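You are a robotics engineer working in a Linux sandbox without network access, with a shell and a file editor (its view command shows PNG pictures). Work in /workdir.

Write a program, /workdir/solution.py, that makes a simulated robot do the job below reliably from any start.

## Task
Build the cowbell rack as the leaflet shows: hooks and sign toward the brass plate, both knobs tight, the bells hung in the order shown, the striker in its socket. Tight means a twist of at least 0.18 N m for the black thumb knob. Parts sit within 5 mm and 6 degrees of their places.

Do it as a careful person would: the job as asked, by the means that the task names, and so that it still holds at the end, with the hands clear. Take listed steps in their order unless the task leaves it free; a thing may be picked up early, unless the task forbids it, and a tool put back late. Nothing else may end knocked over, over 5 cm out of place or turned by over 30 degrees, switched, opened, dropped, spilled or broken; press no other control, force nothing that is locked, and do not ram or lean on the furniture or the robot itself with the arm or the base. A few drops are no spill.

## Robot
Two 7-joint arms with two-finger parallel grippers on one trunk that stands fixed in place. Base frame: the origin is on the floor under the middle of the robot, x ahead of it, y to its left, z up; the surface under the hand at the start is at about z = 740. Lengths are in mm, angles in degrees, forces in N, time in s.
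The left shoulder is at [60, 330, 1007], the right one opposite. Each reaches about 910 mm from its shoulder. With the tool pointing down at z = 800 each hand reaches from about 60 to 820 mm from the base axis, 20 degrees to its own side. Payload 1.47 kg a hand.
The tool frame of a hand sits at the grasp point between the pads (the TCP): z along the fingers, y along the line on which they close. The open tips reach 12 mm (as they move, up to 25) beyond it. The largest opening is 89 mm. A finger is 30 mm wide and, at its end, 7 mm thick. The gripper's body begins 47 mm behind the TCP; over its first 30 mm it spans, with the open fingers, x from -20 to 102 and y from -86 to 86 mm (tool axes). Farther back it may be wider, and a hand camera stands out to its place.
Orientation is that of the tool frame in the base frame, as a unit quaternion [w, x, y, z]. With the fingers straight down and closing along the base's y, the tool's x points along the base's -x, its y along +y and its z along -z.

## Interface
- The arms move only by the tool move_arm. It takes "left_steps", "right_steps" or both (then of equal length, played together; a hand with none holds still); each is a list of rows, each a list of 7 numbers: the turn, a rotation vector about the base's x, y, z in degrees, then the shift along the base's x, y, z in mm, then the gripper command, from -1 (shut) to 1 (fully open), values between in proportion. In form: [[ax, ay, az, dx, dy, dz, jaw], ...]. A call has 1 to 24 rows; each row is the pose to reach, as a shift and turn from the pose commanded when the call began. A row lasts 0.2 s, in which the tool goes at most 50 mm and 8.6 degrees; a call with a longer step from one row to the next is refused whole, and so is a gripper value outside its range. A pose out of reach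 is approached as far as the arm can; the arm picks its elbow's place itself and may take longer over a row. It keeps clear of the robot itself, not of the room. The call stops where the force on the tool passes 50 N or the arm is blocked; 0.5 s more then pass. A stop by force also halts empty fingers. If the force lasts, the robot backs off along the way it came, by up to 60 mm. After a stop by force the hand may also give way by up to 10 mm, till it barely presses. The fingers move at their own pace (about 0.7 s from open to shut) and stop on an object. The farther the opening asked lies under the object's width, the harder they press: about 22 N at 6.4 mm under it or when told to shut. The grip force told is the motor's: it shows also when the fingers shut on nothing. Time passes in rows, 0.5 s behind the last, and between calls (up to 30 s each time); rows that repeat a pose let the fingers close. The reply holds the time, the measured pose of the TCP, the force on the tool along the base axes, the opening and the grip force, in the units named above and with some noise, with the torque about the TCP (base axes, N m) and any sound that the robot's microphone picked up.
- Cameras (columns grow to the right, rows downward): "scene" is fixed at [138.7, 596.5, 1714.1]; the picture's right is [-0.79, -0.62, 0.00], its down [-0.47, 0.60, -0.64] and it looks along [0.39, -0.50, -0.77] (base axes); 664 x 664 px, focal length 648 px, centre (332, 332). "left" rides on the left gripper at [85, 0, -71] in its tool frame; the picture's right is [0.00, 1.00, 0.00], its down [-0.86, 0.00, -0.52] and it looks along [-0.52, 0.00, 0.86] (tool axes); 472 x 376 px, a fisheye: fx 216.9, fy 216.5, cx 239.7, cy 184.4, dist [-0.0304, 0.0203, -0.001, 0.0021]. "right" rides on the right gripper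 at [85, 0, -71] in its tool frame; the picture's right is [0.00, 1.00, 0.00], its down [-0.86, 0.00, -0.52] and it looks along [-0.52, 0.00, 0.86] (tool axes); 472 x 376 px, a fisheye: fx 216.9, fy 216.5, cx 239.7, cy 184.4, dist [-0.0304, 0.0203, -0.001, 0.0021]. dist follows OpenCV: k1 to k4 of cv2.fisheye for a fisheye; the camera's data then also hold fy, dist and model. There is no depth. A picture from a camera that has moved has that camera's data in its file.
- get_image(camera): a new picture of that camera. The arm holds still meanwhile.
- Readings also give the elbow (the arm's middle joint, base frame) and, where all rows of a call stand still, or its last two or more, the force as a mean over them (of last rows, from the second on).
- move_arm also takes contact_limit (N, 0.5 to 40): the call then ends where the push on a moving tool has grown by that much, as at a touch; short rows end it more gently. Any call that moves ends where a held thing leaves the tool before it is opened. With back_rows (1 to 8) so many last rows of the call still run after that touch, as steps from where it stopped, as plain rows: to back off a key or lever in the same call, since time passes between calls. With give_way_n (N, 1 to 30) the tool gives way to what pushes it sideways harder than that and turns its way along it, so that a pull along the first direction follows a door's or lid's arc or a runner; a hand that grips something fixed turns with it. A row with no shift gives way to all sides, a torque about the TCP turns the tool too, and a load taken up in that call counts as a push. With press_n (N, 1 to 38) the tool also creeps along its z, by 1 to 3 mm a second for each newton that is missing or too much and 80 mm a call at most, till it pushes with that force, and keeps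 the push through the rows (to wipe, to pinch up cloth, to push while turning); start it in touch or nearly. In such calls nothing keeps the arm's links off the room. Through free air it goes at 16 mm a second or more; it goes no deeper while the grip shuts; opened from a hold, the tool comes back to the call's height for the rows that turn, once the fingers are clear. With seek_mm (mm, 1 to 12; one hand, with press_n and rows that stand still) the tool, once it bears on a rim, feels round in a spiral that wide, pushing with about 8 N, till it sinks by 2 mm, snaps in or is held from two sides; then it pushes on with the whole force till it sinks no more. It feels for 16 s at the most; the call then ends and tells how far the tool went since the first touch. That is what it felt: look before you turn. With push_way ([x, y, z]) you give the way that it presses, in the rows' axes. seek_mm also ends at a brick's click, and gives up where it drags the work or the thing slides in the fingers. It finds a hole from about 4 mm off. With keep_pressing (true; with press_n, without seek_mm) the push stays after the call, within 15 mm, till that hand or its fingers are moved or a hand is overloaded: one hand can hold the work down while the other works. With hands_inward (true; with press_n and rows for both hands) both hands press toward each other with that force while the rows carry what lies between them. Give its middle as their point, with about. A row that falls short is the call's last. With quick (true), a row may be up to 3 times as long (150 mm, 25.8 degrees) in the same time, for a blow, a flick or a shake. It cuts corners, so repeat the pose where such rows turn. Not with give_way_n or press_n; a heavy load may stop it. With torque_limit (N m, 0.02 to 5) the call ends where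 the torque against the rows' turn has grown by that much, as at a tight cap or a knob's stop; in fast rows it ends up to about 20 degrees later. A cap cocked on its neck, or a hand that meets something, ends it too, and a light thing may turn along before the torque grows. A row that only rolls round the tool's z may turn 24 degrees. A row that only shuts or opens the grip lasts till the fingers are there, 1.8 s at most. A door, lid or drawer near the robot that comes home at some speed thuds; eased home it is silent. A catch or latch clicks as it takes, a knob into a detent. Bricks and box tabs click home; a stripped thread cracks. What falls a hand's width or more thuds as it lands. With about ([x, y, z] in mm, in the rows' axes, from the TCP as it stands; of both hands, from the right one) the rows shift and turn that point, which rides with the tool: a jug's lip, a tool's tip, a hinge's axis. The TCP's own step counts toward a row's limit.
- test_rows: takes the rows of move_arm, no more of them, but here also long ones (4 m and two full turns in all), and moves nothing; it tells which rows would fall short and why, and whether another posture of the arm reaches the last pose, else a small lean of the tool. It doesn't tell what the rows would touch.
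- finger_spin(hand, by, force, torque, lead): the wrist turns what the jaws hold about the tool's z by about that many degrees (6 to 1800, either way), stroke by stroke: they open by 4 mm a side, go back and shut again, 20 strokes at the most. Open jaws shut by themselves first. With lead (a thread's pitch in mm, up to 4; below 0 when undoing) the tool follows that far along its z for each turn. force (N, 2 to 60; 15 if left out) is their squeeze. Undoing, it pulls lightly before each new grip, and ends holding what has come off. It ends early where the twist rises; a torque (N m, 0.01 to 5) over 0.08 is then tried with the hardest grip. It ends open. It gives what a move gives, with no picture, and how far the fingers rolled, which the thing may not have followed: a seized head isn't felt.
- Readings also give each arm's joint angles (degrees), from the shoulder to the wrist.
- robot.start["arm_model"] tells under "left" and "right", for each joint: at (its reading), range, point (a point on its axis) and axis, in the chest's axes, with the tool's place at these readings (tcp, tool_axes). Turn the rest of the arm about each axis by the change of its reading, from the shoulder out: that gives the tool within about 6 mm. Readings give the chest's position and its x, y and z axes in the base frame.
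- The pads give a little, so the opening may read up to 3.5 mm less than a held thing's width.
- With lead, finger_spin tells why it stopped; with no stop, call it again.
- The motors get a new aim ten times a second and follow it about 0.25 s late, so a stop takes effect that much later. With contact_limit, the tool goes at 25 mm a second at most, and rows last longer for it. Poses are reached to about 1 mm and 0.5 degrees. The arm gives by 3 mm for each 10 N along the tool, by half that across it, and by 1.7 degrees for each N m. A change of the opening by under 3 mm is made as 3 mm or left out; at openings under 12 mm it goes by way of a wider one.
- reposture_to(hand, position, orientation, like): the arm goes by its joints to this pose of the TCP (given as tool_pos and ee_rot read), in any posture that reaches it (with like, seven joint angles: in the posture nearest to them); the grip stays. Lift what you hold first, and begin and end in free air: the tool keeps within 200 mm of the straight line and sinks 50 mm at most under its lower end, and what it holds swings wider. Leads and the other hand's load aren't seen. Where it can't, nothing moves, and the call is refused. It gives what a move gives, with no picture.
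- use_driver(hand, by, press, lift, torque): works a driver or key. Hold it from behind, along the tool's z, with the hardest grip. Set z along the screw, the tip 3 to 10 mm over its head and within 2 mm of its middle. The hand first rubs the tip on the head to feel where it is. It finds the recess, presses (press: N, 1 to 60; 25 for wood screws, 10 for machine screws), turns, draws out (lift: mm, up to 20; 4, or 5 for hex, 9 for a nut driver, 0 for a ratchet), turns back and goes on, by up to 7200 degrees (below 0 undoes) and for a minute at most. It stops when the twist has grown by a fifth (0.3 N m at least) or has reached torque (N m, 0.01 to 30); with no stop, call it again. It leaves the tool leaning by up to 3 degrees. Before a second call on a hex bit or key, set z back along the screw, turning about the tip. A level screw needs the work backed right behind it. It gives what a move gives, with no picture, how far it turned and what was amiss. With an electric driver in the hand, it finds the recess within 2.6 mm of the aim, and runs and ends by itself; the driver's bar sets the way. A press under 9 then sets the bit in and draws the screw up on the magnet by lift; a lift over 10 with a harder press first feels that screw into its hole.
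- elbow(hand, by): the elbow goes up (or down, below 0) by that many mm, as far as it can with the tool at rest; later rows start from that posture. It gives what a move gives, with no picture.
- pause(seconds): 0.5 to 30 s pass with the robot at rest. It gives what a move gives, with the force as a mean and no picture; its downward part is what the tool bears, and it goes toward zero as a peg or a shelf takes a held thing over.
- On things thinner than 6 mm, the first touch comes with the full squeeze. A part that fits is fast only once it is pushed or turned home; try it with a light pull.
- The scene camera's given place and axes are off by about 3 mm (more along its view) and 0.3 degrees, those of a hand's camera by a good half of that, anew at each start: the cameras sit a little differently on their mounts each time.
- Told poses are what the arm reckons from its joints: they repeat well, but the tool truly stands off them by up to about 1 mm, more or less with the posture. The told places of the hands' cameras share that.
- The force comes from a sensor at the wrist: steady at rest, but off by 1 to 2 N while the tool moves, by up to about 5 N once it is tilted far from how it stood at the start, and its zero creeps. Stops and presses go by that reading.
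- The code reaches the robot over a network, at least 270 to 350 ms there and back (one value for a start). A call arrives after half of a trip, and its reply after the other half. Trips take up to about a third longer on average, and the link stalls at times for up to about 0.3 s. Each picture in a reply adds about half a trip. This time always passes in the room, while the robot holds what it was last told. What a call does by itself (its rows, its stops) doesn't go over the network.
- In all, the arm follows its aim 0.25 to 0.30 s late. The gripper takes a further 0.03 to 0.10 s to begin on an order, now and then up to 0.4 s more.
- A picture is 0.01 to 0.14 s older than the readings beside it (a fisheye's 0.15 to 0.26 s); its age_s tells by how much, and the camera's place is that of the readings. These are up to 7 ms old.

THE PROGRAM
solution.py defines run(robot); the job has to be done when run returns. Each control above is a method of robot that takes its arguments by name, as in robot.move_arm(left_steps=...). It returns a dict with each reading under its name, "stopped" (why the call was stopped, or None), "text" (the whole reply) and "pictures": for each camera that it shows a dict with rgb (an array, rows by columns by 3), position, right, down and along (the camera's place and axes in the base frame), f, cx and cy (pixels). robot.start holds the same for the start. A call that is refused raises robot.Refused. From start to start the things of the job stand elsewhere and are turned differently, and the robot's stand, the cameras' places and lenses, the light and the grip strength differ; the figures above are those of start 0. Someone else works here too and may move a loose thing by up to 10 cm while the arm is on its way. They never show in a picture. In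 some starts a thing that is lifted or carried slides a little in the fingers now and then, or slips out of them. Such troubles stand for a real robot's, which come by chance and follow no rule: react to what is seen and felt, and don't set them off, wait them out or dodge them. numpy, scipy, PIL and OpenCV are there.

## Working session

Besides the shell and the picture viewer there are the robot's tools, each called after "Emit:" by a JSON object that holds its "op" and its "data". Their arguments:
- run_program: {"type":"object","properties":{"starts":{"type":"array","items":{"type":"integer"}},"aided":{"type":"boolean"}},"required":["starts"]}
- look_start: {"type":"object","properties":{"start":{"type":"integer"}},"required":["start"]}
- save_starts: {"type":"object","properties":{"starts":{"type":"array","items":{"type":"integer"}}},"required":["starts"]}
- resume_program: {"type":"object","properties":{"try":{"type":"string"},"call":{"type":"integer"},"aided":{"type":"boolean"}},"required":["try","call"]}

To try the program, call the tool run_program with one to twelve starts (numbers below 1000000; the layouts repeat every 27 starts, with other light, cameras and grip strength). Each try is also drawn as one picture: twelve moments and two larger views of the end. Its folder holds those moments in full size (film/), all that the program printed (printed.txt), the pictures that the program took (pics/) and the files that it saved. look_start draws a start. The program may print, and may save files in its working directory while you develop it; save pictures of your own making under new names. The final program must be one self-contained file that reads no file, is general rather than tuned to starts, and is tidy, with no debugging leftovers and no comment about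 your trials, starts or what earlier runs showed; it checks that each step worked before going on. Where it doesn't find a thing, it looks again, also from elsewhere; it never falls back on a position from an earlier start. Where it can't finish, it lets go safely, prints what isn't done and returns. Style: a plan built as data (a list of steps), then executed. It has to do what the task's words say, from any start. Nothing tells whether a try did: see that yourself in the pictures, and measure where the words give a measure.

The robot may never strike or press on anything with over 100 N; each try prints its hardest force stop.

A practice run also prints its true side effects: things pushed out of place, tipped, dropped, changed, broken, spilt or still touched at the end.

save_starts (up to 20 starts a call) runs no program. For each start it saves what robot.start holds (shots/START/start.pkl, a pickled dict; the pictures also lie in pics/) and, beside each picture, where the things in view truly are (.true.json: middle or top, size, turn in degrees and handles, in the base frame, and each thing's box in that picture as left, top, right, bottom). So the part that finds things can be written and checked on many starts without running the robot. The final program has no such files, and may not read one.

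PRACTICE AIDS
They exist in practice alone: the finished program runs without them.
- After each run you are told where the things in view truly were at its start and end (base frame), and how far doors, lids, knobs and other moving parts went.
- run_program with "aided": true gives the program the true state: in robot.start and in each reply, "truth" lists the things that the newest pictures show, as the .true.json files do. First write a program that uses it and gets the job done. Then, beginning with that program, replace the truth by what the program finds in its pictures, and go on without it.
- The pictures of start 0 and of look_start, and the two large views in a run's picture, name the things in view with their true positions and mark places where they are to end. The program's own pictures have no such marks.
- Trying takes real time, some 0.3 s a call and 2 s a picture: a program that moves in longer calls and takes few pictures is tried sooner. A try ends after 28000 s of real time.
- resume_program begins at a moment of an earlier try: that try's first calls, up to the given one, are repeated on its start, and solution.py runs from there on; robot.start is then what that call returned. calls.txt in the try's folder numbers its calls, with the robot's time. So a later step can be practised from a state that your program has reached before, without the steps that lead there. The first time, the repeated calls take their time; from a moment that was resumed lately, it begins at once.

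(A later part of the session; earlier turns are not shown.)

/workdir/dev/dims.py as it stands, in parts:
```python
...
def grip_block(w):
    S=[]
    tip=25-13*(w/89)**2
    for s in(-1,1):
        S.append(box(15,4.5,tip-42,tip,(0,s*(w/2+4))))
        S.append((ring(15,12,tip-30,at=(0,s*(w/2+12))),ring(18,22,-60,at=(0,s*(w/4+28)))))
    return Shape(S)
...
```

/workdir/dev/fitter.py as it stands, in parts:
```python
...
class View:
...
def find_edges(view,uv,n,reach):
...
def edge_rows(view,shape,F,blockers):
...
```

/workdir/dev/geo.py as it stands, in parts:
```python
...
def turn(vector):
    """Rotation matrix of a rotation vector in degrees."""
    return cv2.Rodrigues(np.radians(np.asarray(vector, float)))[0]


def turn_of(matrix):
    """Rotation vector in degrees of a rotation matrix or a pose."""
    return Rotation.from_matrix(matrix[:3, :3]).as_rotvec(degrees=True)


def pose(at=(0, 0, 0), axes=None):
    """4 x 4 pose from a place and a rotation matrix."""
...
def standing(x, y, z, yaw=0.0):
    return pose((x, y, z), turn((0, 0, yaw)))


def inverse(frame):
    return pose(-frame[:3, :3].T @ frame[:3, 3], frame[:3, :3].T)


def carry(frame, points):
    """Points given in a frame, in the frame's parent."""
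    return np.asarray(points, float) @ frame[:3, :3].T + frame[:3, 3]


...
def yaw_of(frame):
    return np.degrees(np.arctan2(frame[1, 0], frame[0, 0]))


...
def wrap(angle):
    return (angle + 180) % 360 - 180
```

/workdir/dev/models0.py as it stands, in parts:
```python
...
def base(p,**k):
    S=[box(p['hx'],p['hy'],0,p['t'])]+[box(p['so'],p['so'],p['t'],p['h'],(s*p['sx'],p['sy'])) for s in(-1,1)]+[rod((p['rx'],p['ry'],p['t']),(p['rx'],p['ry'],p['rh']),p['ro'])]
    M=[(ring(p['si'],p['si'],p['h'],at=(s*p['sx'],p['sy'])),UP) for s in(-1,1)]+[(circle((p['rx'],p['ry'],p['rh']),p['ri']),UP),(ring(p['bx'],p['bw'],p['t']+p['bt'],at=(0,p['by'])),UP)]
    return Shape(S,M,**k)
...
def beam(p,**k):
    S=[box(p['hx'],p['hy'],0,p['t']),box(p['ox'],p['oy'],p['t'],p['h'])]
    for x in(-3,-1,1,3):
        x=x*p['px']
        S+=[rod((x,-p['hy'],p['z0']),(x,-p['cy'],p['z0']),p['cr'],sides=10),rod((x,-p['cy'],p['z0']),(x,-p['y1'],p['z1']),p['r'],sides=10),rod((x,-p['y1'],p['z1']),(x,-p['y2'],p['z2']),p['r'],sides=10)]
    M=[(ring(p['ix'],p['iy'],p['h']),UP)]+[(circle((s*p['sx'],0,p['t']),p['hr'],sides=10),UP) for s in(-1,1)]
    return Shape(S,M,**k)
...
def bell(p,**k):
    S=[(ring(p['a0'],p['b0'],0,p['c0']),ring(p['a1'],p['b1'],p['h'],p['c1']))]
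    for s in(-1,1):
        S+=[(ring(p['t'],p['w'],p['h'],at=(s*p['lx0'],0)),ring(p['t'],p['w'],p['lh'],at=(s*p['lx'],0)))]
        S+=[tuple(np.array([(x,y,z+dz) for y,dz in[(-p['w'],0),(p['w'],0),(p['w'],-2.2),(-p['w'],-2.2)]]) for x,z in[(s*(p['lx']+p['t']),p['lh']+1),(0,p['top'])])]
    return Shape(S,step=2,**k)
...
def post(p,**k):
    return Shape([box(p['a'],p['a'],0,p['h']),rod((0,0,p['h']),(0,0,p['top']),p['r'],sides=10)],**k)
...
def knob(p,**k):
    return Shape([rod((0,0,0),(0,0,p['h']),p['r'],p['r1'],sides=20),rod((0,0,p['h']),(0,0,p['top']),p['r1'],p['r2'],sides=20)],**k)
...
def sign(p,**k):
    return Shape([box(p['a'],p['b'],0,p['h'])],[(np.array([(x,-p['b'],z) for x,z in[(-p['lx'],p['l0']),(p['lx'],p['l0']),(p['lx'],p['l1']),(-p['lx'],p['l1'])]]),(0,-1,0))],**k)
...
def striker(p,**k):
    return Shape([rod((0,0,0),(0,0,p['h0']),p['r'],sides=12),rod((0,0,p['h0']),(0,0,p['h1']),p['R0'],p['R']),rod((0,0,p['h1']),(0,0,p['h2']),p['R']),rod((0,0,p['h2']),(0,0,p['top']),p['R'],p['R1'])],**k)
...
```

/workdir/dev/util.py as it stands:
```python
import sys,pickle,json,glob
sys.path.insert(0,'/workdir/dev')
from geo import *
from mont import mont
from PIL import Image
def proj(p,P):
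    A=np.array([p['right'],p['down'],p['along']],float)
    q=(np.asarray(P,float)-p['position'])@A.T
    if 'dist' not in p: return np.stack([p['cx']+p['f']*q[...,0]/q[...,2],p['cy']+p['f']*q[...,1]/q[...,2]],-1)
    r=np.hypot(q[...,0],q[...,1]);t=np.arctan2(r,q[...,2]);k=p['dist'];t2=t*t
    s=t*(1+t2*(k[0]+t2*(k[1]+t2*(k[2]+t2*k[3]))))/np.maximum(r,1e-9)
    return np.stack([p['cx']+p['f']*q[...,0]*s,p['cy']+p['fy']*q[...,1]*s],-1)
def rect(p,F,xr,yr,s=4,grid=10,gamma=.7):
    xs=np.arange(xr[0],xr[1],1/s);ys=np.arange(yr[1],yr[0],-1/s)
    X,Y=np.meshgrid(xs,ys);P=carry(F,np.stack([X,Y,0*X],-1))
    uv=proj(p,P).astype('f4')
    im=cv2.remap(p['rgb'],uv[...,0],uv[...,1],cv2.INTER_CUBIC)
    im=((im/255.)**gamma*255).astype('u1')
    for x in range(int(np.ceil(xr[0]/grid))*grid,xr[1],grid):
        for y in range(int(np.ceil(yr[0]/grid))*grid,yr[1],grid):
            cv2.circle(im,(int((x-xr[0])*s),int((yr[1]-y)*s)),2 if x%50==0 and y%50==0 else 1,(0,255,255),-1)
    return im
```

View /workdir/v/a.png

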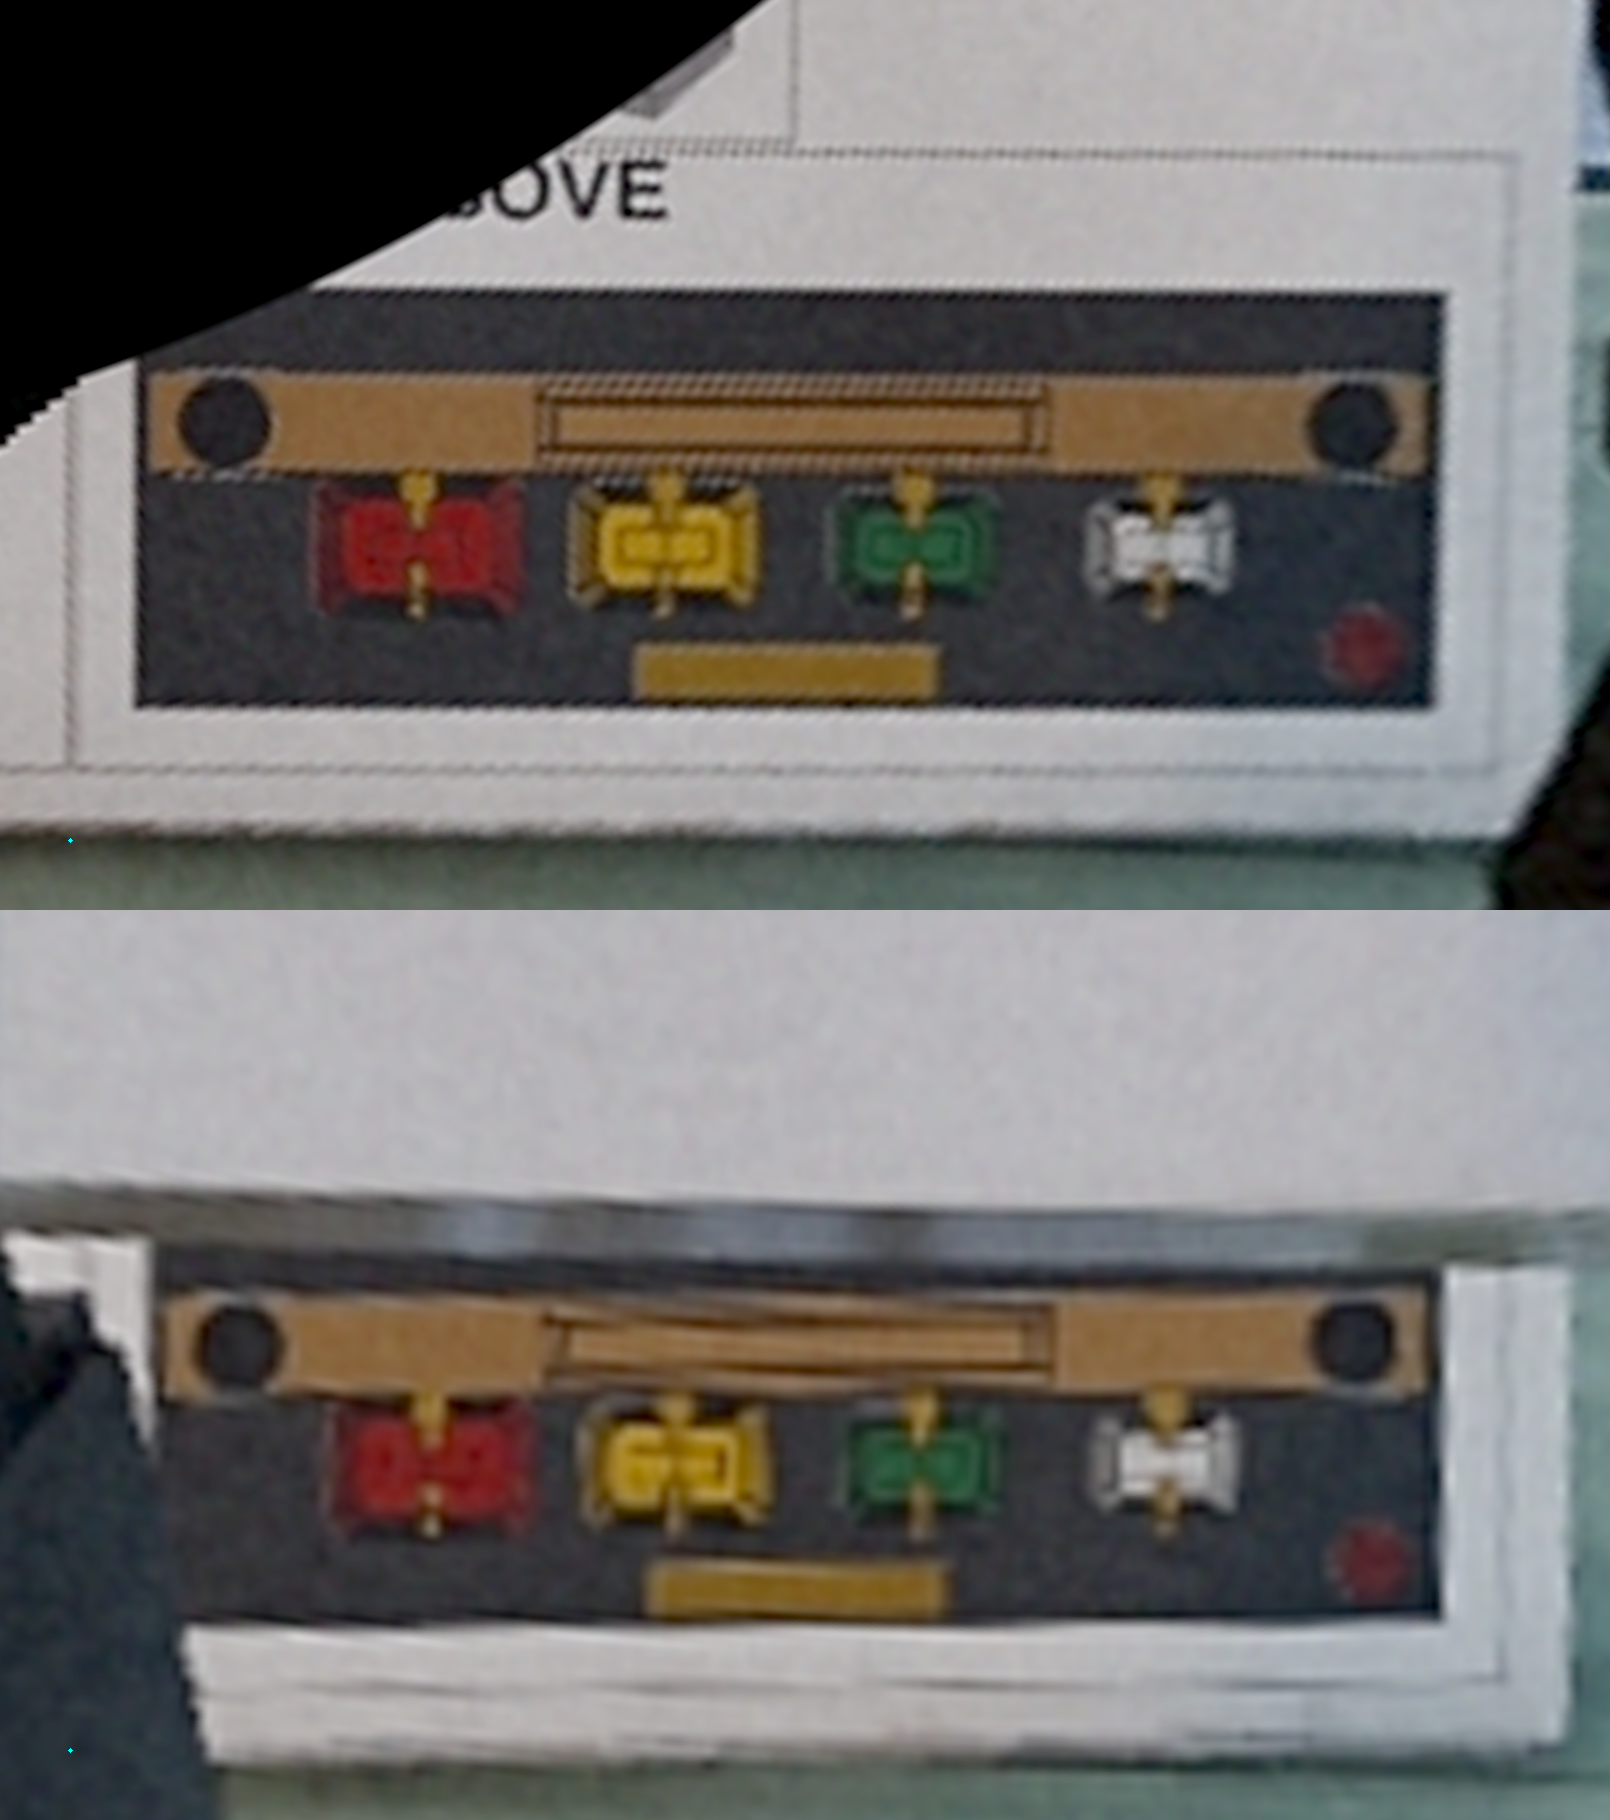

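```bash
cd /workdir
cat > dev/hand0.py <<'E'
from geo import *
import pickle
def quat2R(q): return Rotation.from_quat([q[1],q[2],q[3],q[0]]).as_matrix()
def down(yaw,tilt=0):
    c,s=np.cos(np.radians(yaw)),np.sin(np.radians(yaw))
    return np.array([[c,s,0],[s,-c,0],[0,0,-1.]])@turn((0,tilt,0))
class Bot:
    def __init__(s,robot):
        s.robot=robot;s.r=robot.start;s.jaw={'left':1,'right':1};s.log=[];s.truth=robot.start.get('truth')
        for h in s.jaw:
            if s.r[h+'_grasp_force']>5: s.jaw[h]=-1
            else: s.jaw[h]=min(1,s.r[h+'_grip_width']/44.4-1)
    def T(s,h): return pose(s.r[h+'_tool_pos'],quat2R(s.r[h+'_ee_rot']))
    def say(s,h,t=''):
        r=s.r;print(t,h,'t',r['t'],r[h+'_tool_pos'],'F',r[h+'_wrist_force'],'M',r[h+'_torque'],'w',r[h+'_grip_width'],r[h+'_grasp_force'],'J7',r[h+'_joint angles'][6],r['stopped'] or '',{k:v for k,v in r.items() if not k.startswith(('left','right','chest')) and k not in('t','text','stopped','pictures','truth')} or '')
    def rows(s,h,rows,tag='',**k):
        s.r=s.robot.move_arm(**{h+'_steps':[[float(x) for x in r] for r in rows]},**k);s.say(h,tag);return s.r
    def by(s,h,d,w=(0,0,0),v=40,hold=3,tag='',**k):
        d=np.array(d,float);w=np.array(w,float)
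        n=int(max(1,np.ceil(np.linalg.norm(d)/v),np.ceil(np.linalg.norm(w)/8)))
        if n>20:
            s.by(h,d/2,w/2,v,0,tag,**k); return s.by(h,d/2,w/2,v,hold,tag,**k)
        return s.rows(h,[[*(w*min(i+1,n)/n),*(d*min(i+1,n)/n),s.jaw[h]] for i in range(n+hold)],tag,**k)
    def go(s,h,p,R=None,fine=False,**k):
        for it in range(3 if fine else 1):
            T=s.T(h);d=np.array(p)-T[:3,3];w=turn_of(R@T[:3,:3].T) if R is not None else np.zeros(3)
            if it and np.linalg.norm(d)<.35 and np.linalg.norm(w)<.2: break
            s.by(h,d,w,**k)
    def grip(s,h,w):
        s.jaw[h]=float(np.clip(w/44.45-1,-1,1));return s.rows(h,[[0]*6+[s.jaw[h]]]*3,'grip')
    def pic(s,c):
        r=s.robot.get_image(camera=c);s.log.append((c,{**s.r,**r}));s.truth=r.get('truth');pickle.dump(s.log,open('log.pkl','wb'));return r
    def tell(s,name):
        for t in s.truth:
            if name in t['name']: print('  TRUTH',t['name'],t['centre'],t['yaw'],t['tilt'],t['foot_top_z'],{k:v for k,v in t.items() if k not in('name','centre','yaw','tilt','foot_top_z','size')})
E
cat > solution.py <<'E'
import sys; sys.path.insert(0,'/workdir/dev')
from hand0 import *
def run(robot):
    b=Bot(robot);h='left'
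    B=standing(818,14,740,-82)
    p=carry(B,[-168,22,40])
    b.go(h,[600,200,1020],down(90)); b.go(h,[650,200,1020],down(8,35))
    b.grip(h,60)
    R=down(8,35)
    b.go(h,p+[0,0,80],R); b.pic(h); b.tell('base')
    b.go(h,p+[0,0,8],R,fine=True)
    b.grip(h,0); b.pic(h)
    for i in range(3): b.by(h,[0,0,3],tag='lift')
    b.by(h,[0,0,-9])
    for i in range(4): b.by(h,[-20,0,0],v=4,hold=0,tag='pull'); b.pic(h); b.tell('base')
    b.grip(h,60); b.by(h,[0,0,120]); b.pic(h); b.tell('base')
    print(b.r['text'])
E
```

```text
(no output)
```

Emit:
{"op": "run_program", "data": {"starts": [1], "aided": true}}

```text
start 1: the program ran to its end; ended at 37 s after 25 calls; force stops 0; side effects: none; picture: runs/005_start1/film.png
truly, at the start (base frame, mm): slate rack base middle [818.0, 14.0, 765.0], turned -82.0 degrees; oak post middle [568.0, 323.0, 840.0], turned -75.0 degrees; oak post middle [684.0, 354.0, 840.0], turned -75.0 degrees; hook beam middle [582.0, 63.0, 753.0], turned 95.0 degrees; supper sign middle [661.0, 473.0, 765.0], turned 30.0 degrees; red cowbell middle [572.0, -300.0, 782.0], turned 0.0 degrees; yellow cowbell middle [592.0, -216.0, 778.0], turned -16.0 degrees; green cowbell middle [679.0, -391.0, 776.0], turned 89.0 degrees; white cowbell middle [628.0, -456.0, 773.0], turned -156.0 degrees; bell striker middle [626.0, 338.0, 805.0], turned -75.0 degrees; black thumb knob middle [678.0, 68.0, 751.0], turned -25.0 degrees; black thumb knob middle [497.0, 290.0, 751.0], turned 64.0 degrees; wooden parts holder middle [626.0, 338.0, 760.0], turned 15.0 degrees
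truly, at the end (base frame, mm): slate rack base middle [818.0, 14.0, 765.0], turned -82.0 degrees; oak post middle [568.0, 323.0, 840.0], turned -75.0 degrees; oak post middle [684.0, 354.0, 840.0], turned -75.0 degrees; hook beam middle [582.0, 63.0, 753.0], turned 95.0 degrees; supper sign middle [661.0, 473.0, 765.0], turned 30.0 degrees; red cowbell middle [572.0, -300.0, 782.0], turned 0.0 degrees; yellow cowbell middle [592.0, -216.0, 778.0], turned -16.0 degrees; green cowbell middle [679.0, -391.0, 776.0], turned 89.0 degrees; white cowbell middle [628.0, -456.0, 773.0], turned -156.0 degrees; bell striker middle [626.0, 338.0, 805.0], turned -75.0 degrees; black thumb knob middle [678.0, 68.0, 751.0], turned -25.0 degrees; black thumb knob middle [497.0, 290.0, 751.0], turned 64.0 degrees
 [539.6, 196.6, 1034.1] F [0.0, -0.1, -0.1] M [0.01, -0.01, 0.0] w 60.2 0.0 J7 -175.3  
 left t 11.2 [539.6, 196.6, 1034.1] F [0.0, -0.2, -0.2] M [0.03, -0.01, 0.0] w 60.2 0.0 J7 -175.3  
grip left t 13.4 [539.6, 196.6, 1034.1] F [0.0, 0.0, -0.3] M [0.0, -0.01, 0.0] w 0.0 18.6 J7 -175.3  
lift left t 15.8 [539.3, 196.4, 1037.3] F [0.2, 0.1, -0.2] M [-0.02, 0.03, 0.0] w 0.0 17.9 J7 -175.3  
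lift left t 17.6 [539.4, 196.4, 1040.3] F [-0.2, 0.1, -0.2] M [-0.01, -0.02, 0.0] w 0.0 18.5 J7 -175.3  
lift left t 19.4 [539.5, 196.3, 1043.4] F [0.0, 0.0, -0.4] M [0.0, 0.01, 0.0] w 0.0 18.5 J7 -175.3  
 left t 21.2 [539.3, 196.2, 1034.5] F [-0.4, -0.1, 0.1] M [0.02, -0.05, 0.01] w 0.0 18.4 J7 -175.1  
pull left t 23.2 [519.4, 196.9, 1034.3] F [0.1, -0.1, 0.1] M [0.03, 0.02, 0.0] w 0.0 18.7 J7 -171.8  
  TRUTH slate rack base [818.0, 14.0, 765.0] -82.0 0 [740.0, 790.0] {}
pull left t 25.7 [499.2, 196.4, 1034.0] F [0.1, 0.1, 0.1] M [0.0, 0.01, 0.0] w 0.0 18.5 J7 -168.2  
  TRUTH slate rack base [818.0, 14.0, 765.0] -82.0 0 [740.0, 790.0] {}
pull left t 28.4 [479.4, 197.0, 1033.8] F [-0.2, -0.2, 0.1] M [0.03, -0.02, 0.0] w 0.0 18.0 J7 -164.7  
  TRUTH slate rack base [818.0, 14.0, 765.0] -82.0 0 [740.0, 790.0] {}
pull left t 30.9 [459.0, 196.6, 1033.9] F [-0.3, 0.1, -0.2] M [0.0, -0.05, -0.01] w 0.0 18.0 J7 -161.2  
  TRUTH slate rack base [818.0, 14.0, 765.0] -82.0 0 [740.0, 790.0] {}
grip left t 33.7 [459.1, 196.6, 1033.8] F [-0.3, 0.1, -0.3] M [-0.01, -0.04, 0.0] w 60.2 0.1 J7 -161.3  
 left t 35.8 [459.0, 196.6, 1153.8] F [0.0, 0.1, -0.2] M [-0.02, 0.0, 0.0] w 60.2 0.0 J7 -164.0  
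  TRUTH slate rack base [818.0, 14.0, 765.0] -82.0 0 [740.0, 790.0] {}
t: 35.8
left_tool_pos: [459.0, 196.6, 1153.8]
left_ee_rot: [0.001, 0.495, 0.869, 0.0]
left_wrist_force: [0.0, 0.1, -0.2]
left_mean force: [0.06, 0.15, 0.28]
left_torque: [-0.02, 0.0, 0.0]
left_grip_width: 60.2
left_grasp_force: 0.0
left_joint angles: [153.2, -78.0, -35.0, 87.2, -73.2, 144.0, -164.0]
left_elbow: [321.0, 428.1, 1110.1]
right_tool_pos: [426.6, -178.6, 1020.5]
right_ee_rot: [0.0, 0.0, 1.0, 0.0]
right_wrist_force: [0.1, 0.1, 0.2]
right_mean force: [0.22, 0.06, 0.23]
right_torque: [-0.01, 0.02, 0.01]
right_grip_width: 89.0
right_grasp_force: 0.0
right_joint angles: [81.9, -26.4, -49.9, 123.5, -20.6, 75.2, -139.4]
right_elbow: [86.0, -435.1, 1284.0]
left joints allow a turn about the tool's z of: [10.0, -360.0]
chest position: [0.0, -0.2, 1007.0]
chest axes: [[1.0, 0.0, 0.0], [0.0, 1.0, 0.0], [0.0, 0.0, 1.0]]
```

```bash
cd /workdir; cat >> dev/hand0.py <<'E'
    def home(s,h,p,R):
        q=Rotation.from_matrix(R).as_quat();sy=330 if h=='left' else -330
        az=np.degrees(np.arctan2(p[1]-sy,p[0]-60));yaw=np.degrees(np.arctan2(R[0,1],-R[1,1]))
        sg=-1 if h=='left' else 1
        s.r=s.robot.reposture_to(hand=h,position=[float(x) for x in p],orientation=[q[3],*q[:3]],like=[sg*az,10,0,95,0,75,-sg*wrap(yaw-az)]);s.say(h,'home');print(s.r[h+'_joint angles'])
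E
cat > solution.py <<'E'
import sys; sys.path.insert(0,'/workdir/dev')
from hand0 import *
def run(robot):
    b=Bot(robot);h='left'
    B=standing(818,14,740,-82)
    p=carry(B,[-168,22,40])
    b.home(h,[560,200,1050],down(8))
    b.grip(h,60)
    R=down(8,35)
    b.go(h,p+[-30,0,150],R); b.go(h,p+[0,0,60],R); b.pic(h); b.tell('base')
    b.go(h,p+[0,0,8],R,fine=True)
    b.grip(h,0); b.pic(h)
    for i in range(3): b.by(h,[0,0,3],tag='lift')
    b.by(h,[0,0,-9])
    for i in range(4): b.by(h,[-20,0,0],v=4,hold=0,tag='pull'); b.pic(h); b.tell('base')
    b.grip(h,60); b.by(h,[0,0,120]); b.pic(h); b.tell('base')
E
```

```text
(no output)
```

Emit:
{"op": "run_program", "data": {"starts": [1], "aided": true}}

```text
start 1: the program ran to its end; ended at 42 s after 25 calls; force stops 0; side effects: none; picture: runs/006_start1/film.png
truly, at the start (base frame, mm): slate rack base middle [818.0, 14.0, 765.0], turned -82.0 degrees; oak post middle [568.0, 323.0, 840.0], turned -75.0 degrees; oak post middle [684.0, 354.0, 840.0], turned -75.0 degrees; hook beam middle [582.0, 63.0, 753.0], turned 95.0 degrees; supper sign middle [661.0, 473.0, 765.0], turned 30.0 degrees; red cowbell middle [572.0, -300.0, 782.0], turned 0.0 degrees; yellow cowbell middle [592.0, -216.0, 778.0], turned -16.0 degrees; green cowbell middle [679.0, -391.0, 776.0], turned 89.0 degrees; white cowbell middle [628.0, -456.0, 773.0], turned -156.0 degrees; bell striker middle [626.0, 338.0, 805.0], turned -75.0 degrees; black thumb knob middle [678.0, 68.0, 751.0], turned -25.0 degrees; black thumb knob middle [497.0, 290.0, 751.0], turned 64.0 degrees; wooden parts holder middle [626.0, 338.0, 760.0], turned 15.0 degrees
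truly, at the end (base frame, mm): slate rack base middle [780.0, 16.0, 765.0], turned -71.0 degrees; oak post middle [568.0, 323.0, 840.0], turned -75.0 degrees; oak post middle [684.0, 354.0, 840.0], turned -75.0 degrees; hook beam middle [582.0, 63.0, 753.0], turned 95.0 degrees; supper sign middle [661.0, 473.0, 765.0], turned 30.0 degrees; red cowbell middle [572.0, -300.0, 782.0], turned 0.0 degrees; yellow cowbell middle [592.0, -216.0, 778.0], turned -16.0 degrees; green cowbell middle [679.0, -391.0, 776.0], turned 89.0 degrees; white cowbell middle [628.0, -456.0, 773.0], turned -156.0 degrees; bell striker middle [626.0, 338.0, 805.0], turned -75.0 degrees; black thumb knob middle [678.0, 68.0, 751.0], turned -25.0 degrees; black thumb knob middle [497.0, 290.0, 751.0], turned 64.0 degrees; wooden parts holder middle [626.0, 338.0, 760.0], turned 15.0 degrees; bell rack leaflet middle [1066.0, -60.0, 873.0], turned -95.0 degrees
home left t 4.4 [560.2, 200.4, 1049.6] F [-0.3, 0.0, 0.0] M [0.0, -0.03, -0.01] w 89.0 0.1 J7 22.4  
[15.0, 7.3, -0.4, 94.5, 0.0, 78.2, 22.4]
grip left t 6.3 [560.3, 200.4, 1049.5] F [-0.1, 0.1, 0.0] M [-0.02, -0.02, 0.0] w 60.2 0.0 J7 22.4  
 left t 9.4 [786.2, 182.5, 930.6] F [-0.4, 0.4, 0.0] M [-0.07, -0.01, -0.03] w 60.2 0.1 J7 36.6  
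 left t 11.5 [816.1, 184.2, 840.3] F [-0.6, 0.3, -0.3] M [-0.06, -0.06, -0.02] w 60.2 0.0 J7 37.0  
  TRUTH slate rack base [818.0, 14.0, 765.0] -82.0 0 [740.0, 790.0] {}
 left t 14.0 [816.1, 183.3, 787.5] F [-0.2, 0.2, -0.3] M [-0.05, -0.01, 0.0] w 60.2 0.0 J7 40.0  
 left t 15.8 [817.1, 183.4, 787.7] F [-0.3, 0.2, -0.2] M [-0.05, -0.02, -0.01] w 60.2 0.1 J7 39.9  
 left t 17.5 [816.3, 183.3, 788.7] F [-0.3, 0.6, -0.4] M [-0.09, -0.03, -0.04] w 60.2 0.2 J7 39.7  
grip left t 19.5 [816.3, 184.4, 788.8] F [-1.5, 2.9, 0.1] M [-0.08, -0.05, -0.02] w 30.4 23.2 J7 39.8  
lift left t 21.9 [816.3, 184.3, 788.8] F [0.5, 2.6, -4.7] M [0.04, -0.06, -0.22] w 30.4 23.1 J7 39.8  
lift left t 23.6 [816.3, 184.3, 788.9] F [1.8, 2.2, -7.5] M [-0.19, -0.03, -0.08] w 30.4 23.0 J7 39.7  
lift left t 25.4 [815.8, 184.2, 790.5] F [-0.1, 1.5, -12.6] M [0.07, 0.12, 0.12] w 30.4 23.3 J7 39.6  
 left t 27.2 [816.2, 184.5, 789.1] F [-4.4, 3.1, -0.4] M [-0.21, 0.1, -0.21] w 30.4 22.6 J7 39.6  
pull left t 29.2 [800.0, 184.7, 788.9] F [5.2, 1.5, -2.1] M [0.04, -0.02, 0.61] w 30.7 22.6 J7 43.4  
  TRUTH slate rack base [810.0, 15.0, 765.0] -80.0 0 [740.0, 790.0] {}
pull left t 31.8 [779.8, 184.4, 789.0] F [6.0, 1.2, -1.9] M [0.03, 0.03, 0.89] w 32.0 22.4 J7 45.4  
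  TRUTH slate rack base [800.0, 16.0, 765.0] -77.0 0 [740.0, 790.0] {}
pull left t 34.3 [760.3, 183.5, 789.2] F [5.4, 0.6, -2.1] M [0.04, -0.17, 0.85] w 33.6 22.6 J7 47.2  
  TRUTH slate rack base [790.0, 16.0, 765.0] -74.0 0 [740.0, 790.0] {}
pull left t 36.8 [740.0, 181.7, 789.1] F [5.6, -2.3, -2.6] M [0.1, -0.02, 0.86] w 34.9 23.2 J7 48.7  
  TRUTH slate rack base [780.0, 16.0, 765.0] -71.0 0 [740.0, 790.0] {}
grip left t 39.5 [736.5, 183.2, 788.6] F [-0.3, 0.1, -0.1] M [-0.04, -0.01, 0.0] w 60.2 0.0 J7 47.2  
 left t 41.6 [736.6, 183.3, 908.5] F [-0.5, 0.4, -0.1] M [-0.07, -0.03, -0.03] w 60.2 0.0 J7 40.2  
  TRUTH slate rack base [780.0, 16.0, 765.0] -71.0 0 [740.0, 790.0] {}
```

```bash
cd /workdir; cat > solution.py <<'E'
import sys; sys.path.insert(0,'/workdir/dev')
from hand0 import *
def run(robot):
    b=Bot(robot);h='right'
    B=standing(774,-77,740,-92)
    p=carry(B,[173,-43.7,40])
    b.home(h,[560,-250,1050],down(0))
    b.grip(h,45)
    R=down(0,15)
    b.go(h,p+[-30,0,150],R); b.go(h,p+[0,0,60],R); b.pic(h); b.tell('base')
    b.go(h,p+[0,0,8],R,fine=True)
    b.grip(h,0); b.pic(h)
    for i in range(4): b.by(h,[-50,10,0],v=6,hold=0,tag='pull'); b.pic(h); b.tell('base')
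    b.grip(h,60); b.by(h,[0,0,120]); b.pic(h); b.tell('base')
E
```

```text
(no output)
```

Emit:
{"op": "run_program", "data": {"starts": [10], "aided": true}}

```text
start 10: the program ran to its end; ended at 34 s after 21 calls; force stops 0; side effects: none; picture: runs/007_start10/film.png
truly, at the start (base frame, mm): slate rack base middle [774.0, -77.0, 765.0], turned -92.0 degrees; oak post middle [445.0, 253.0, 840.0], turned -120.0 degrees; oak post middle [548.0, 192.0, 840.0], turned -120.0 degrees; hook beam middle [457.0, -74.0, 753.0], turned -95.0 degrees; supper sign middle [730.0, 292.0, 765.0], turned -4.0 degrees; red cowbell middle [432.0, -505.0, 782.0], turned 85.0 degrees; yellow cowbell middle [598.0, -362.0, 778.0], turned -39.0 degrees; green cowbell middle [752.0, -402.0, 776.0], turned -180.0 degrees; white cowbell middle [446.0, -310.0, 773.0], turned -48.0 degrees; bell striker middle [496.0, 223.0, 805.0], turned -120.0 degrees; black thumb knob middle [585.0, 102.0, 751.0], turned 67.0 degrees; black thumb knob middle [671.0, 104.0, 751.0], turned 91.0 degrees; wooden parts holder middle [496.0, 223.0, 760.0], turned -30.0 degrees
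truly, at the end (base frame, mm): slate rack base middle [743.0, -73.0, 765.0], turned -101.0 degrees; oak post middle [445.0, 253.0, 840.0], turned -120.0 degrees; oak post middle [548.0, 192.0, 840.0], turned -120.0 degrees; hook beam middle [457.0, -74.0, 753.0], turned -95.0 degrees; supper sign middle [730.0, 292.0, 765.0], turned -4.0 degrees; red cowbell middle [432.0, -505.0, 782.0], turned 85.0 degrees; yellow cowbell middle [598.0, -362.0, 778.0], turned -39.0 degrees; green cowbell middle [752.0, -402.0, 776.0], turned -180.0 degrees; white cowbell middle [446.0, -310.0, 773.0], turned -48.0 degrees; bell striker middle [496.0, 223.0, 805.0], turned -120.0 degrees; black thumb knob middle [585.0, 102.0, 751.0], turned 67.0 degrees; black thumb knob middle [671.0, 104.0, 751.0], turned 91.0 degrees; wooden parts holder middle [496.0, 223.0, 760.0], turned -30.0 degrees
home right t 3.8 [560.2, -249.8, 1049.9] F [0.2, -0.1, 0.2] M [0.01, 0.03, 0.0] w 88.8 0.1 J7 9.5  
[5.8, 5.5, 3.5, 96.7, -0.3, 77.9, 9.5]
grip right t 5.6 [560.1, -249.8, 1050.1] F [0.4, -0.4, -0.2] M [0.06, 0.06, 0.0] w 45.3 0.1 J7 9.4  
 right t 8.0 [694.3, -249.2, 929.7] F [0.2, -0.2, 0.1] M [0.03, 0.03, 0.01] w 45.3 0.0 J7 10.2  
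 right t 10.0 [724.4, -247.6, 839.9] F [0.3, -0.3, 0.5] M [0.03, 0.05, 0.01] w 45.3 0.2 J7 10.8  
  TRUTH slate rack base [774.0, -77.0, 765.0] -92.0 0 [740.0, 790.0] {}
 right t 12.2 [723.6, -248.6, 788.1] F [0.1, -0.3, 0.3] M [0.04, 0.02, 0.01] w 45.3 0.1 J7 11.2  
 right t 13.9 [724.3, -248.0, 788.5] F [0.0, -0.5, 0.3] M [0.07, 0.01, 0.02] w 45.3 0.2 J7 11.2  
 right t 15.5 [725.0, -248.9, 787.2] F [-0.1, -0.6, 0.2] M [0.09, -0.01, 0.03] w 45.3 0.0 J7 11.2  
grip right t 17.3 [725.1, -248.6, 788.3] F [2.7, 0.2, 1.3] M [0.03, 0.0, 0.11] w 22.1 28.0 J7 11.2  
pull right t 20.3 [677.7, -241.0, 788.5] F [6.8, -1.3, 0.5] M [-0.02, -0.14, 0.03] w 21.6 28.2 J7 14.0  
  TRUTH slate rack base [756.0, -75.0, 765.0] -97.0 0 [740.0, 790.0] {}
pull right t 23.1 [627.0, -229.3, 787.4] F [-0.4, 0.1, 0.4] M [-0.02, -0.05, 0.0] w 0.0 22.9 J7 16.9 stopped in row 9 (right hand): the held thing left the tool; the commanded pose is now the measured one {'stopped in row 9 (right hand)': 'the held thing left the tool; the commanded pose is now the measured one'}
  TRUTH slate rack base [743.0, -73.0, 765.0] -101.0 0 [740.0, 790.0] {}
pull right t 26.2 [577.6, -219.4, 787.6] F [0.0, -0.4, 0.5] M [0.05, 0.02, 0.02] w 0.0 22.3 J7 20.9  
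  TRUTH slate rack base [743.0, -73.0, 765.0] -101.0 0 [740.0, 790.0] {}
pull right t 29.2 [527.3, -209.5, 787.6] F [0.1, -0.3, 0.6] M [0.04, 0.03, 0.01] w 0.0 22.5 J7 26.4  
  TRUTH slate rack base [743.0, -73.0, 765.0] -101.0 0 [740.0, 790.0] {}
grip right t 31.4 [527.0, -209.2, 787.4] F [0.1, -0.3, 0.4] M [0.04, 0.03, 0.01] w 60.0 0.0 J7 26.5  
 right t 33.5 [527.0, -209.3, 907.2] F [0.5, -0.2, 0.3] M [0.03, 0.07, 0.02] w 60.0 0.0 J7 21.5  
  TRUTH slate rack base [743.0, -73.0, 765.0] -101.0 0 [740.0, 790.0] {}
```

```bash
cd /workdir; sed -i 's/R=down(0,15)/R=down(80,0)/; s/b.home(h,\[560,-250,1050\],down(0))/b.home(h,[560,-250,1050],down(80))/; s/range(4): b.by(h,\[-50,10,0\]/range(5): b.by(h,[-45,20,0]/' solution.py; cat solution.py
```

```text
import sys; sys.path.insert(0,'/workdir/dev')
from hand0 import *
def run(robot):
    b=Bot(robot);h='right'
    B=standing(774,-77,740,-92)
    p=carry(B,[173,-43.7,40])
    b.home(h,[560,-250,1050],down(80))
    b.grip(h,45)
    R=down(80,0)
    b.go(h,p+[-30,0,150],R); b.go(h,p+[0,0,60],R); b.pic(h); b.tell('base')
    b.go(h,p+[0,0,8],R,fine=True)
    b.grip(h,0); b.pic(h)
    for i in range(5): b.by(h,[-45,20,0],v=6,hold=0,tag='pull'); b.pic(h); b.tell('base')
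    b.grip(h,60); b.by(h,[0,0,120]); b.pic(h); b.tell('base')
```

Emit:
{"op": "run_program", "data": {"starts": [10], "aided": true}}

```text
start 10: the program ran to its end; ended at 36 s after 23 calls; force stops 0; side effects: none; picture: runs/008_start10/film.png
truly, at the start (base frame, mm): slate rack base middle [774.0, -77.0, 765.0], turned -92.0 degrees; oak post middle [445.0, 253.0, 840.0], turned -120.0 degrees; oak post middle [548.0, 192.0, 840.0], turned -120.0 degrees; hook beam middle [457.0, -74.0, 753.0], turned -95.0 degrees; supper sign middle [730.0, 292.0, 765.0], turned -4.0 degrees; red cowbell middle [432.0, -505.0, 782.0], turned 85.0 degrees; yellow cowbell middle [598.0, -362.0, 778.0], turned -39.0 degrees; green cowbell middle [752.0, -402.0, 776.0], turned -180.0 degrees; white cowbell middle [446.0, -310.0, 773.0], turned -48.0 degrees; bell striker middle [496.0, 223.0, 805.0], turned -120.0 degrees; black thumb knob middle [585.0, 102.0, 751.0], turned 67.0 degrees; black thumb knob middle [671.0, 104.0, 751.0], turned 91.0 degrees; wooden parts holder middle [496.0, 223.0, 760.0], turned -30.0 degrees
truly, at the end (base frame, mm): slate rack base middle [644.0, -44.0, 765.0], turned -129.0 degrees; oak post middle [445.0, 253.0, 840.0], turned -120.0 degrees; oak post middle [548.0, 192.0, 840.0], turned -120.0 degrees; hook beam middle [441.0, -70.0, 753.0], turned -99.0 degrees; supper sign middle [730.0, 292.0, 765.0], turned -4.0 degrees; red cowbell middle [432.0, -505.0, 782.0], turned 85.0 degrees; yellow cowbell middle [598.0, -362.0, 778.0], turned -39.0 degrees; green cowbell middle [752.0, -402.0, 776.0], turned -180.0 degrees; white cowbell middle [446.0, -310.0, 773.0], turned -48.0 degrees; bell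 striker middle [496.0, 223.0, 805.0], turned -120.0 degrees; black thumb knob middle [585.0, 102.0, 751.0], turned 67.0 degrees; black thumb knob middle [668.0, 106.0, 751.0], turned 90.0 degrees; wooden parts holder middle [496.0, 223.0, 760.0], turned -30.0 degrees
home right t 2.4 [560.8, -250.4, 1049.8] F [0.1, -0.6, 0.2] M [0.08, 0.03, 0.0] w 88.8 0.1 J7 -71.0  
[7.6, 5.6, 1.5, 96.5, 0.0, 78.1, -71.0]
grip right t 4.2 [559.9, -250.1, 1050.0] F [-0.1, -0.2, 0.3] M [0.04, -0.01, -0.01] w 45.3 0.1 J7 -71.1  
 right t 6.6 [693.8, -248.8, 929.5] F [0.3, -0.4, 0.0] M [0.06, 0.05, 0.0] w 45.3 0.1 J7 -72.4  
 right t 8.7 [724.6, -247.5, 840.2] F [0.1, 0.0, 0.1] M [0.0, 0.02, 0.0] w 45.3 0.1 J7 -72.0  
  TRUTH slate rack base [774.0, -77.0, 765.0] -92.0 0 [740.0, 790.0] {}
 right t 10.9 [724.3, -248.9, 788.0] F [0.2, 0.3, 0.4] M [-0.05, 0.02, 0.0] w 45.3 0.0 J7 -72.6  
 right t 12.5 [725.0, -248.1, 788.3] F [-0.1, 0.0, 0.0] M [0.01, -0.01, 0.01] w 45.3 0.1 J7 -72.1  
 right t 14.1 [724.3, -248.6, 788.4] F [0.1, -0.1, -0.1] M [0.01, 0.01, 0.0] w 45.3 0.1 J7 -72.6  
grip right t 15.9 [725.1, -248.7, 788.6] F [5.1, 0.0, 0.1] M [0.03, 0.04, 0.0] w 21.6 27.3 J7 -72.4  
pull right t 19.0 [679.6, -233.2, 785.4] F [4.3, -4.1, 0.3] M [-0.03, -0.14, -0.11] w 22.1 28.3 J7 -69.5  
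  TRUTH slate rack base [751.0, -70.0, 765.0] -99.0 0 [740.0, 790.0] {}
pull right t 22.0 [634.8, -210.1, 785.2] F [4.7, -1.2, 0.4] M [-0.01, -0.17, 0.03] w 21.6 28.0 J7 -66.8  
  TRUTH slate rack base [727.0, -59.0, 765.0] -107.0 0 [740.0, 790.0] {}
pull right t 25.0 [590.3, -188.0, 785.3] F [5.7, 2.2, 0.2] M [0.08, -0.18, -0.01] w 21.2 27.8 J7 -63.5  
  TRUTH slate rack base [703.0, -51.0, 765.0] -115.0 0 [740.0, 790.0] {}
pull right t 28.1 [545.5, -168.9, 785.3] F [6.5, 2.3, -1.2] M [0.04, -0.1, -0.14] w 21.6 27.7 J7 -59.5  
  TRUTH slate rack base [675.0, -47.0, 765.0] -122.0 0 [740.0, 790.0] {}
pull right t 31.1 [500.7, -148.5, 785.5] F [7.4, 2.5, -1.1] M [0.1, -0.11, -0.05] w 22.1 27.9 J7 -55.4  
  TRUTH slate rack base [644.0, -44.0, 765.0] -129.0 0 [740.0, 790.0] {}
grip right t 33.7 [500.7, -148.5, 785.4] F [0.2, -0.1, 0.2] M [-0.02, -0.01, 0.01] w 59.6 0.1 J7 -55.4  
 right t 35.9 [499.3, -148.8, 907.9] F [0.3, -0.2, 0.1] M [0.02, 0.05, 0.01] w 59.6 0.1 J7 -56.9  
  TRUTH slate rack base [644.0, -44.0, 765.0] -129.0 0 [740.0, 790.0] {}
```

```bash
cd /workdir
cat > dev/quick.py <<'E'
from hand0 import *
from fitter import *
from dims import grip_block
import models0 as m
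P=dict(base=dict(m.base.p,t=19.2,so=15.3,si=13.1,sy=22.3,rx=173.1,ry=-43.8,rh=48,ro=11,ri=8.2,bt=1.2),beam=dict(m.beam.p,t=18,ox=76.1,ix=71.2,iy=7.5,px=37,z0=9,z1=9,cy=23.2,cr=5,r=2.5,y1=54.5,y2=54.5,z2=16),post=m.post.p,knob=dict(m.knob.p,h=16,r2=7.8),sign=m.sign.p,striker=dict(m.striker.p,r=6,R=11.5))
SH={k:getattr(m,k)(v) for k,v in P.items()}
for k,(a,b,a1,b1,top) in dict(red=(31,21.2,22.6,14,83),yellow=(27.7,19,20.2,12.5,76.6),green=(24.3,16.5,17.6,10.8,70.8),white=(21.5,14.7,16,9.8,65.7)).items():
    SH[k]=m.bell(dict(a0=a,b0=b,c0=5.1,a1=a1,b1=b1,c1=4.1,h=top-27.5,t=1.1,w=5,lx0=12.2,lx=12.2,lh=top-8.8,top=top))
tw=lambda x:pose(x[:3],turn(np.degrees(x[3:])))
MOUNT={'left':np.zeros(6),'right':np.zeros(6)}
def vw(b,h):
    b.pic(h);v=View(h,b.log[-1][1]);v.hands[h]=(b.T(h),b.r[h+'_grip_width']);return v
def fit(B,V,cal=False,sig0=(4,4,.4,.001,.001,.05)):
    nb=len(B);N=6*nb+12+3*len(V);sig=np.r_[np.tile(sig0,nb),np.tile([2,2,2,.004,.004,.004],2)*(1 if cal else 1e-4),np.full(3*len(V),.25)]
    X=np.zeros(N);F0=[F for k,F in B];im={'left':6*nb,'right':6*nb+6}
    for reach,s0,s1 in [(6,3,2),(4,1.5,1),(3,1,.7),(2,.6,.5)]:
        Fs=[F@tw(X[6*i:6*i+6]) for i,F in enumerate(F0)];blocks=[]
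        for vi,v in enumerate(V):
            j=im[v.name];l=6*nb+12+3*vi;v.frame=v.told@tw(MOUNT[v.name]+X[j:j+6])@pose(X[l:l+3])
            T,w=v.hands[v.name];gb=(grip_block(w),T,1.)
            for bi,(k,_) in enumerate(B):
                F=Fs[bi];idx,Pw,uv,n,g,wt,outl=edge_rows(v,SH[k],F,[gb]+[(SH[B[j][0]],Fs[j],-.1) for j in range(nb) if j!=bi])
                if len(idx)<10: continue
                off,s=find_edges(v,uv,n,reach);g1=g@F[:3,:3];gc=-g@v.frame[:3,:3]
                blocks.append((np.r_[6*bi+np.arange(6),j+np.arange(6),l+np.arange(3)],np.c_[g1,np.cross(SH[k].points[idx],g1),gc,np.cross(carry(inverse(v.frame),Pw),gc),gc],off,s,wt))
        d=np.zeros(N)
        for sg in np.linspace(s0,s1,5):
            H=np.diag(1/sig**2);b=-X/sig**2
            for cols,J,off,s,wt in blocks:
                r=off-(J@d[cols])[:,None];w=s*np.exp(-.5*(r/sg)**2);w=w/(w.sum(1,keepdims=True)+.25)*wt[:,None]
                H[np.ix_(cols,cols)]+=(J.T*w.sum(1))@J/(4*sg**2);b[cols]+=J.T@(w*off).sum(1)/(4*sg**2)
            d=np.linalg.solve(H,b)
        X+=d
    if cal:
        for h in MOUNT: MOUNT[h]=MOUNT[h]+X[im[h]:im[h]+6]
        print('mount',{h:np.round(v*[1,1,1,57,57,57],2).tolist() for h,v in MOUNT.items()})
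    out=[F@tw(X[6*i:6*i+6]) for i,F in enumerate(F0)]
    for (k,_),F in zip(B,out): print('fit',k,np.round(F[:3,3],2),np.round(turn_of(F),2))
    return out
def look(b,h,target,yaw,dist,tilt=0):
    R=down(yaw,tilt);b.go(h,np.array(target)-dist*(R@np.array([-.52,0,.86]))-R@np.array([85,0,-71.]),R);return vw(b,h)
E
cat > solution.py <<'E'
import sys; sys.path.insert(0,'/workdir/dev')
from quick import *
def run(robot):
    b=Bot(robot);h='left'
    B=standing(602,8,740,-92)
    b.home('right',[450,-380,1080],down(0))
    b.home(h,[500,200,1060],down(0))
    V=[look(b,h,carry(B,[-168,0,40]),y,170) for y in(0,-70,-140)]
    b.go(h,[500,200,1020],down(-70))
    Vp=[look(b,h,[640,292,880],y,220) for y in(-87,3)]
    b.go(h,[450,380,1080],down(0))
    V+=[look(b,'right',carry(B,[168,0,40]),y,170) for y in(0,70,140)]
    b.go('right',[450,-380,1080],down(70))
    B,=fit([('base',B)],V,True)
    P1,P2=fit([('post',standing(609,292,752,-87)),('post',standing(729,299,752,-87))],Vp,sig0=(3,3,.4,.02,.02,.05))
    pickle.dump((B,MOUNT),open('/workdir/v/st14.pkl','wb'))
    for Pp,sx,tilt,off in[(P2,-168,0,0),(P1,168,20,1.5)]:
        b.grip(h,45)
        R=down(yaw_of(Pp)+90,tilt);p=carry(Pp,[0,0,142])
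        b.go(h,p+[-15,0,70],R);b.go(h,p,R,fine=True);b.grip(h,0)
        G=inverse(b.T(h))@Pp;G[1,3]=0
        b.by(h,[0,0,45],v=15,tag='lift');v=vw(b,h);F,=fit([('post',b.T(h)@G)],[v],sig0=(.3,3,3,.03,.005,.005));print('in hand',np.round((inverse(b.T(h))@F)[:3,3],2),np.round(G[:3,3],2));b.tell('post')
        T=B@pose((sx+off,22.3,56))@inverse(G)
        if sx>0: b.go(h,[520,0,990],T[:3,:3])
        b.go(h,T[:3,3]+[0,0,15],T[:3,:3]);b.go(h,T[:3,3],T[:3,:3],fine=True);vw(b,h);b.tell('post')
        b.by(h,[0,0,-45],v=3,hold=0,contact_limit=6,tag='insert');vw(b,h);b.tell('post');print('foot',carry(inverse(B),carry(b.T(h),G[:3,3])))
        b.rows(h,[[0]*6+[-1]]*10,'press',press_n=12,push_way=[0,0,-1],seek_mm=4);print(b.r['text'][:200]);vw(b,h);b.tell('post');print('foot',carry(inverse(B),carry(b.T(h),G[:3,3])))
        b.grip(h,45);b.by(h,[-20,0,80]);vw(b,h);b.tell('post')
E
```

```text
(no output)
```

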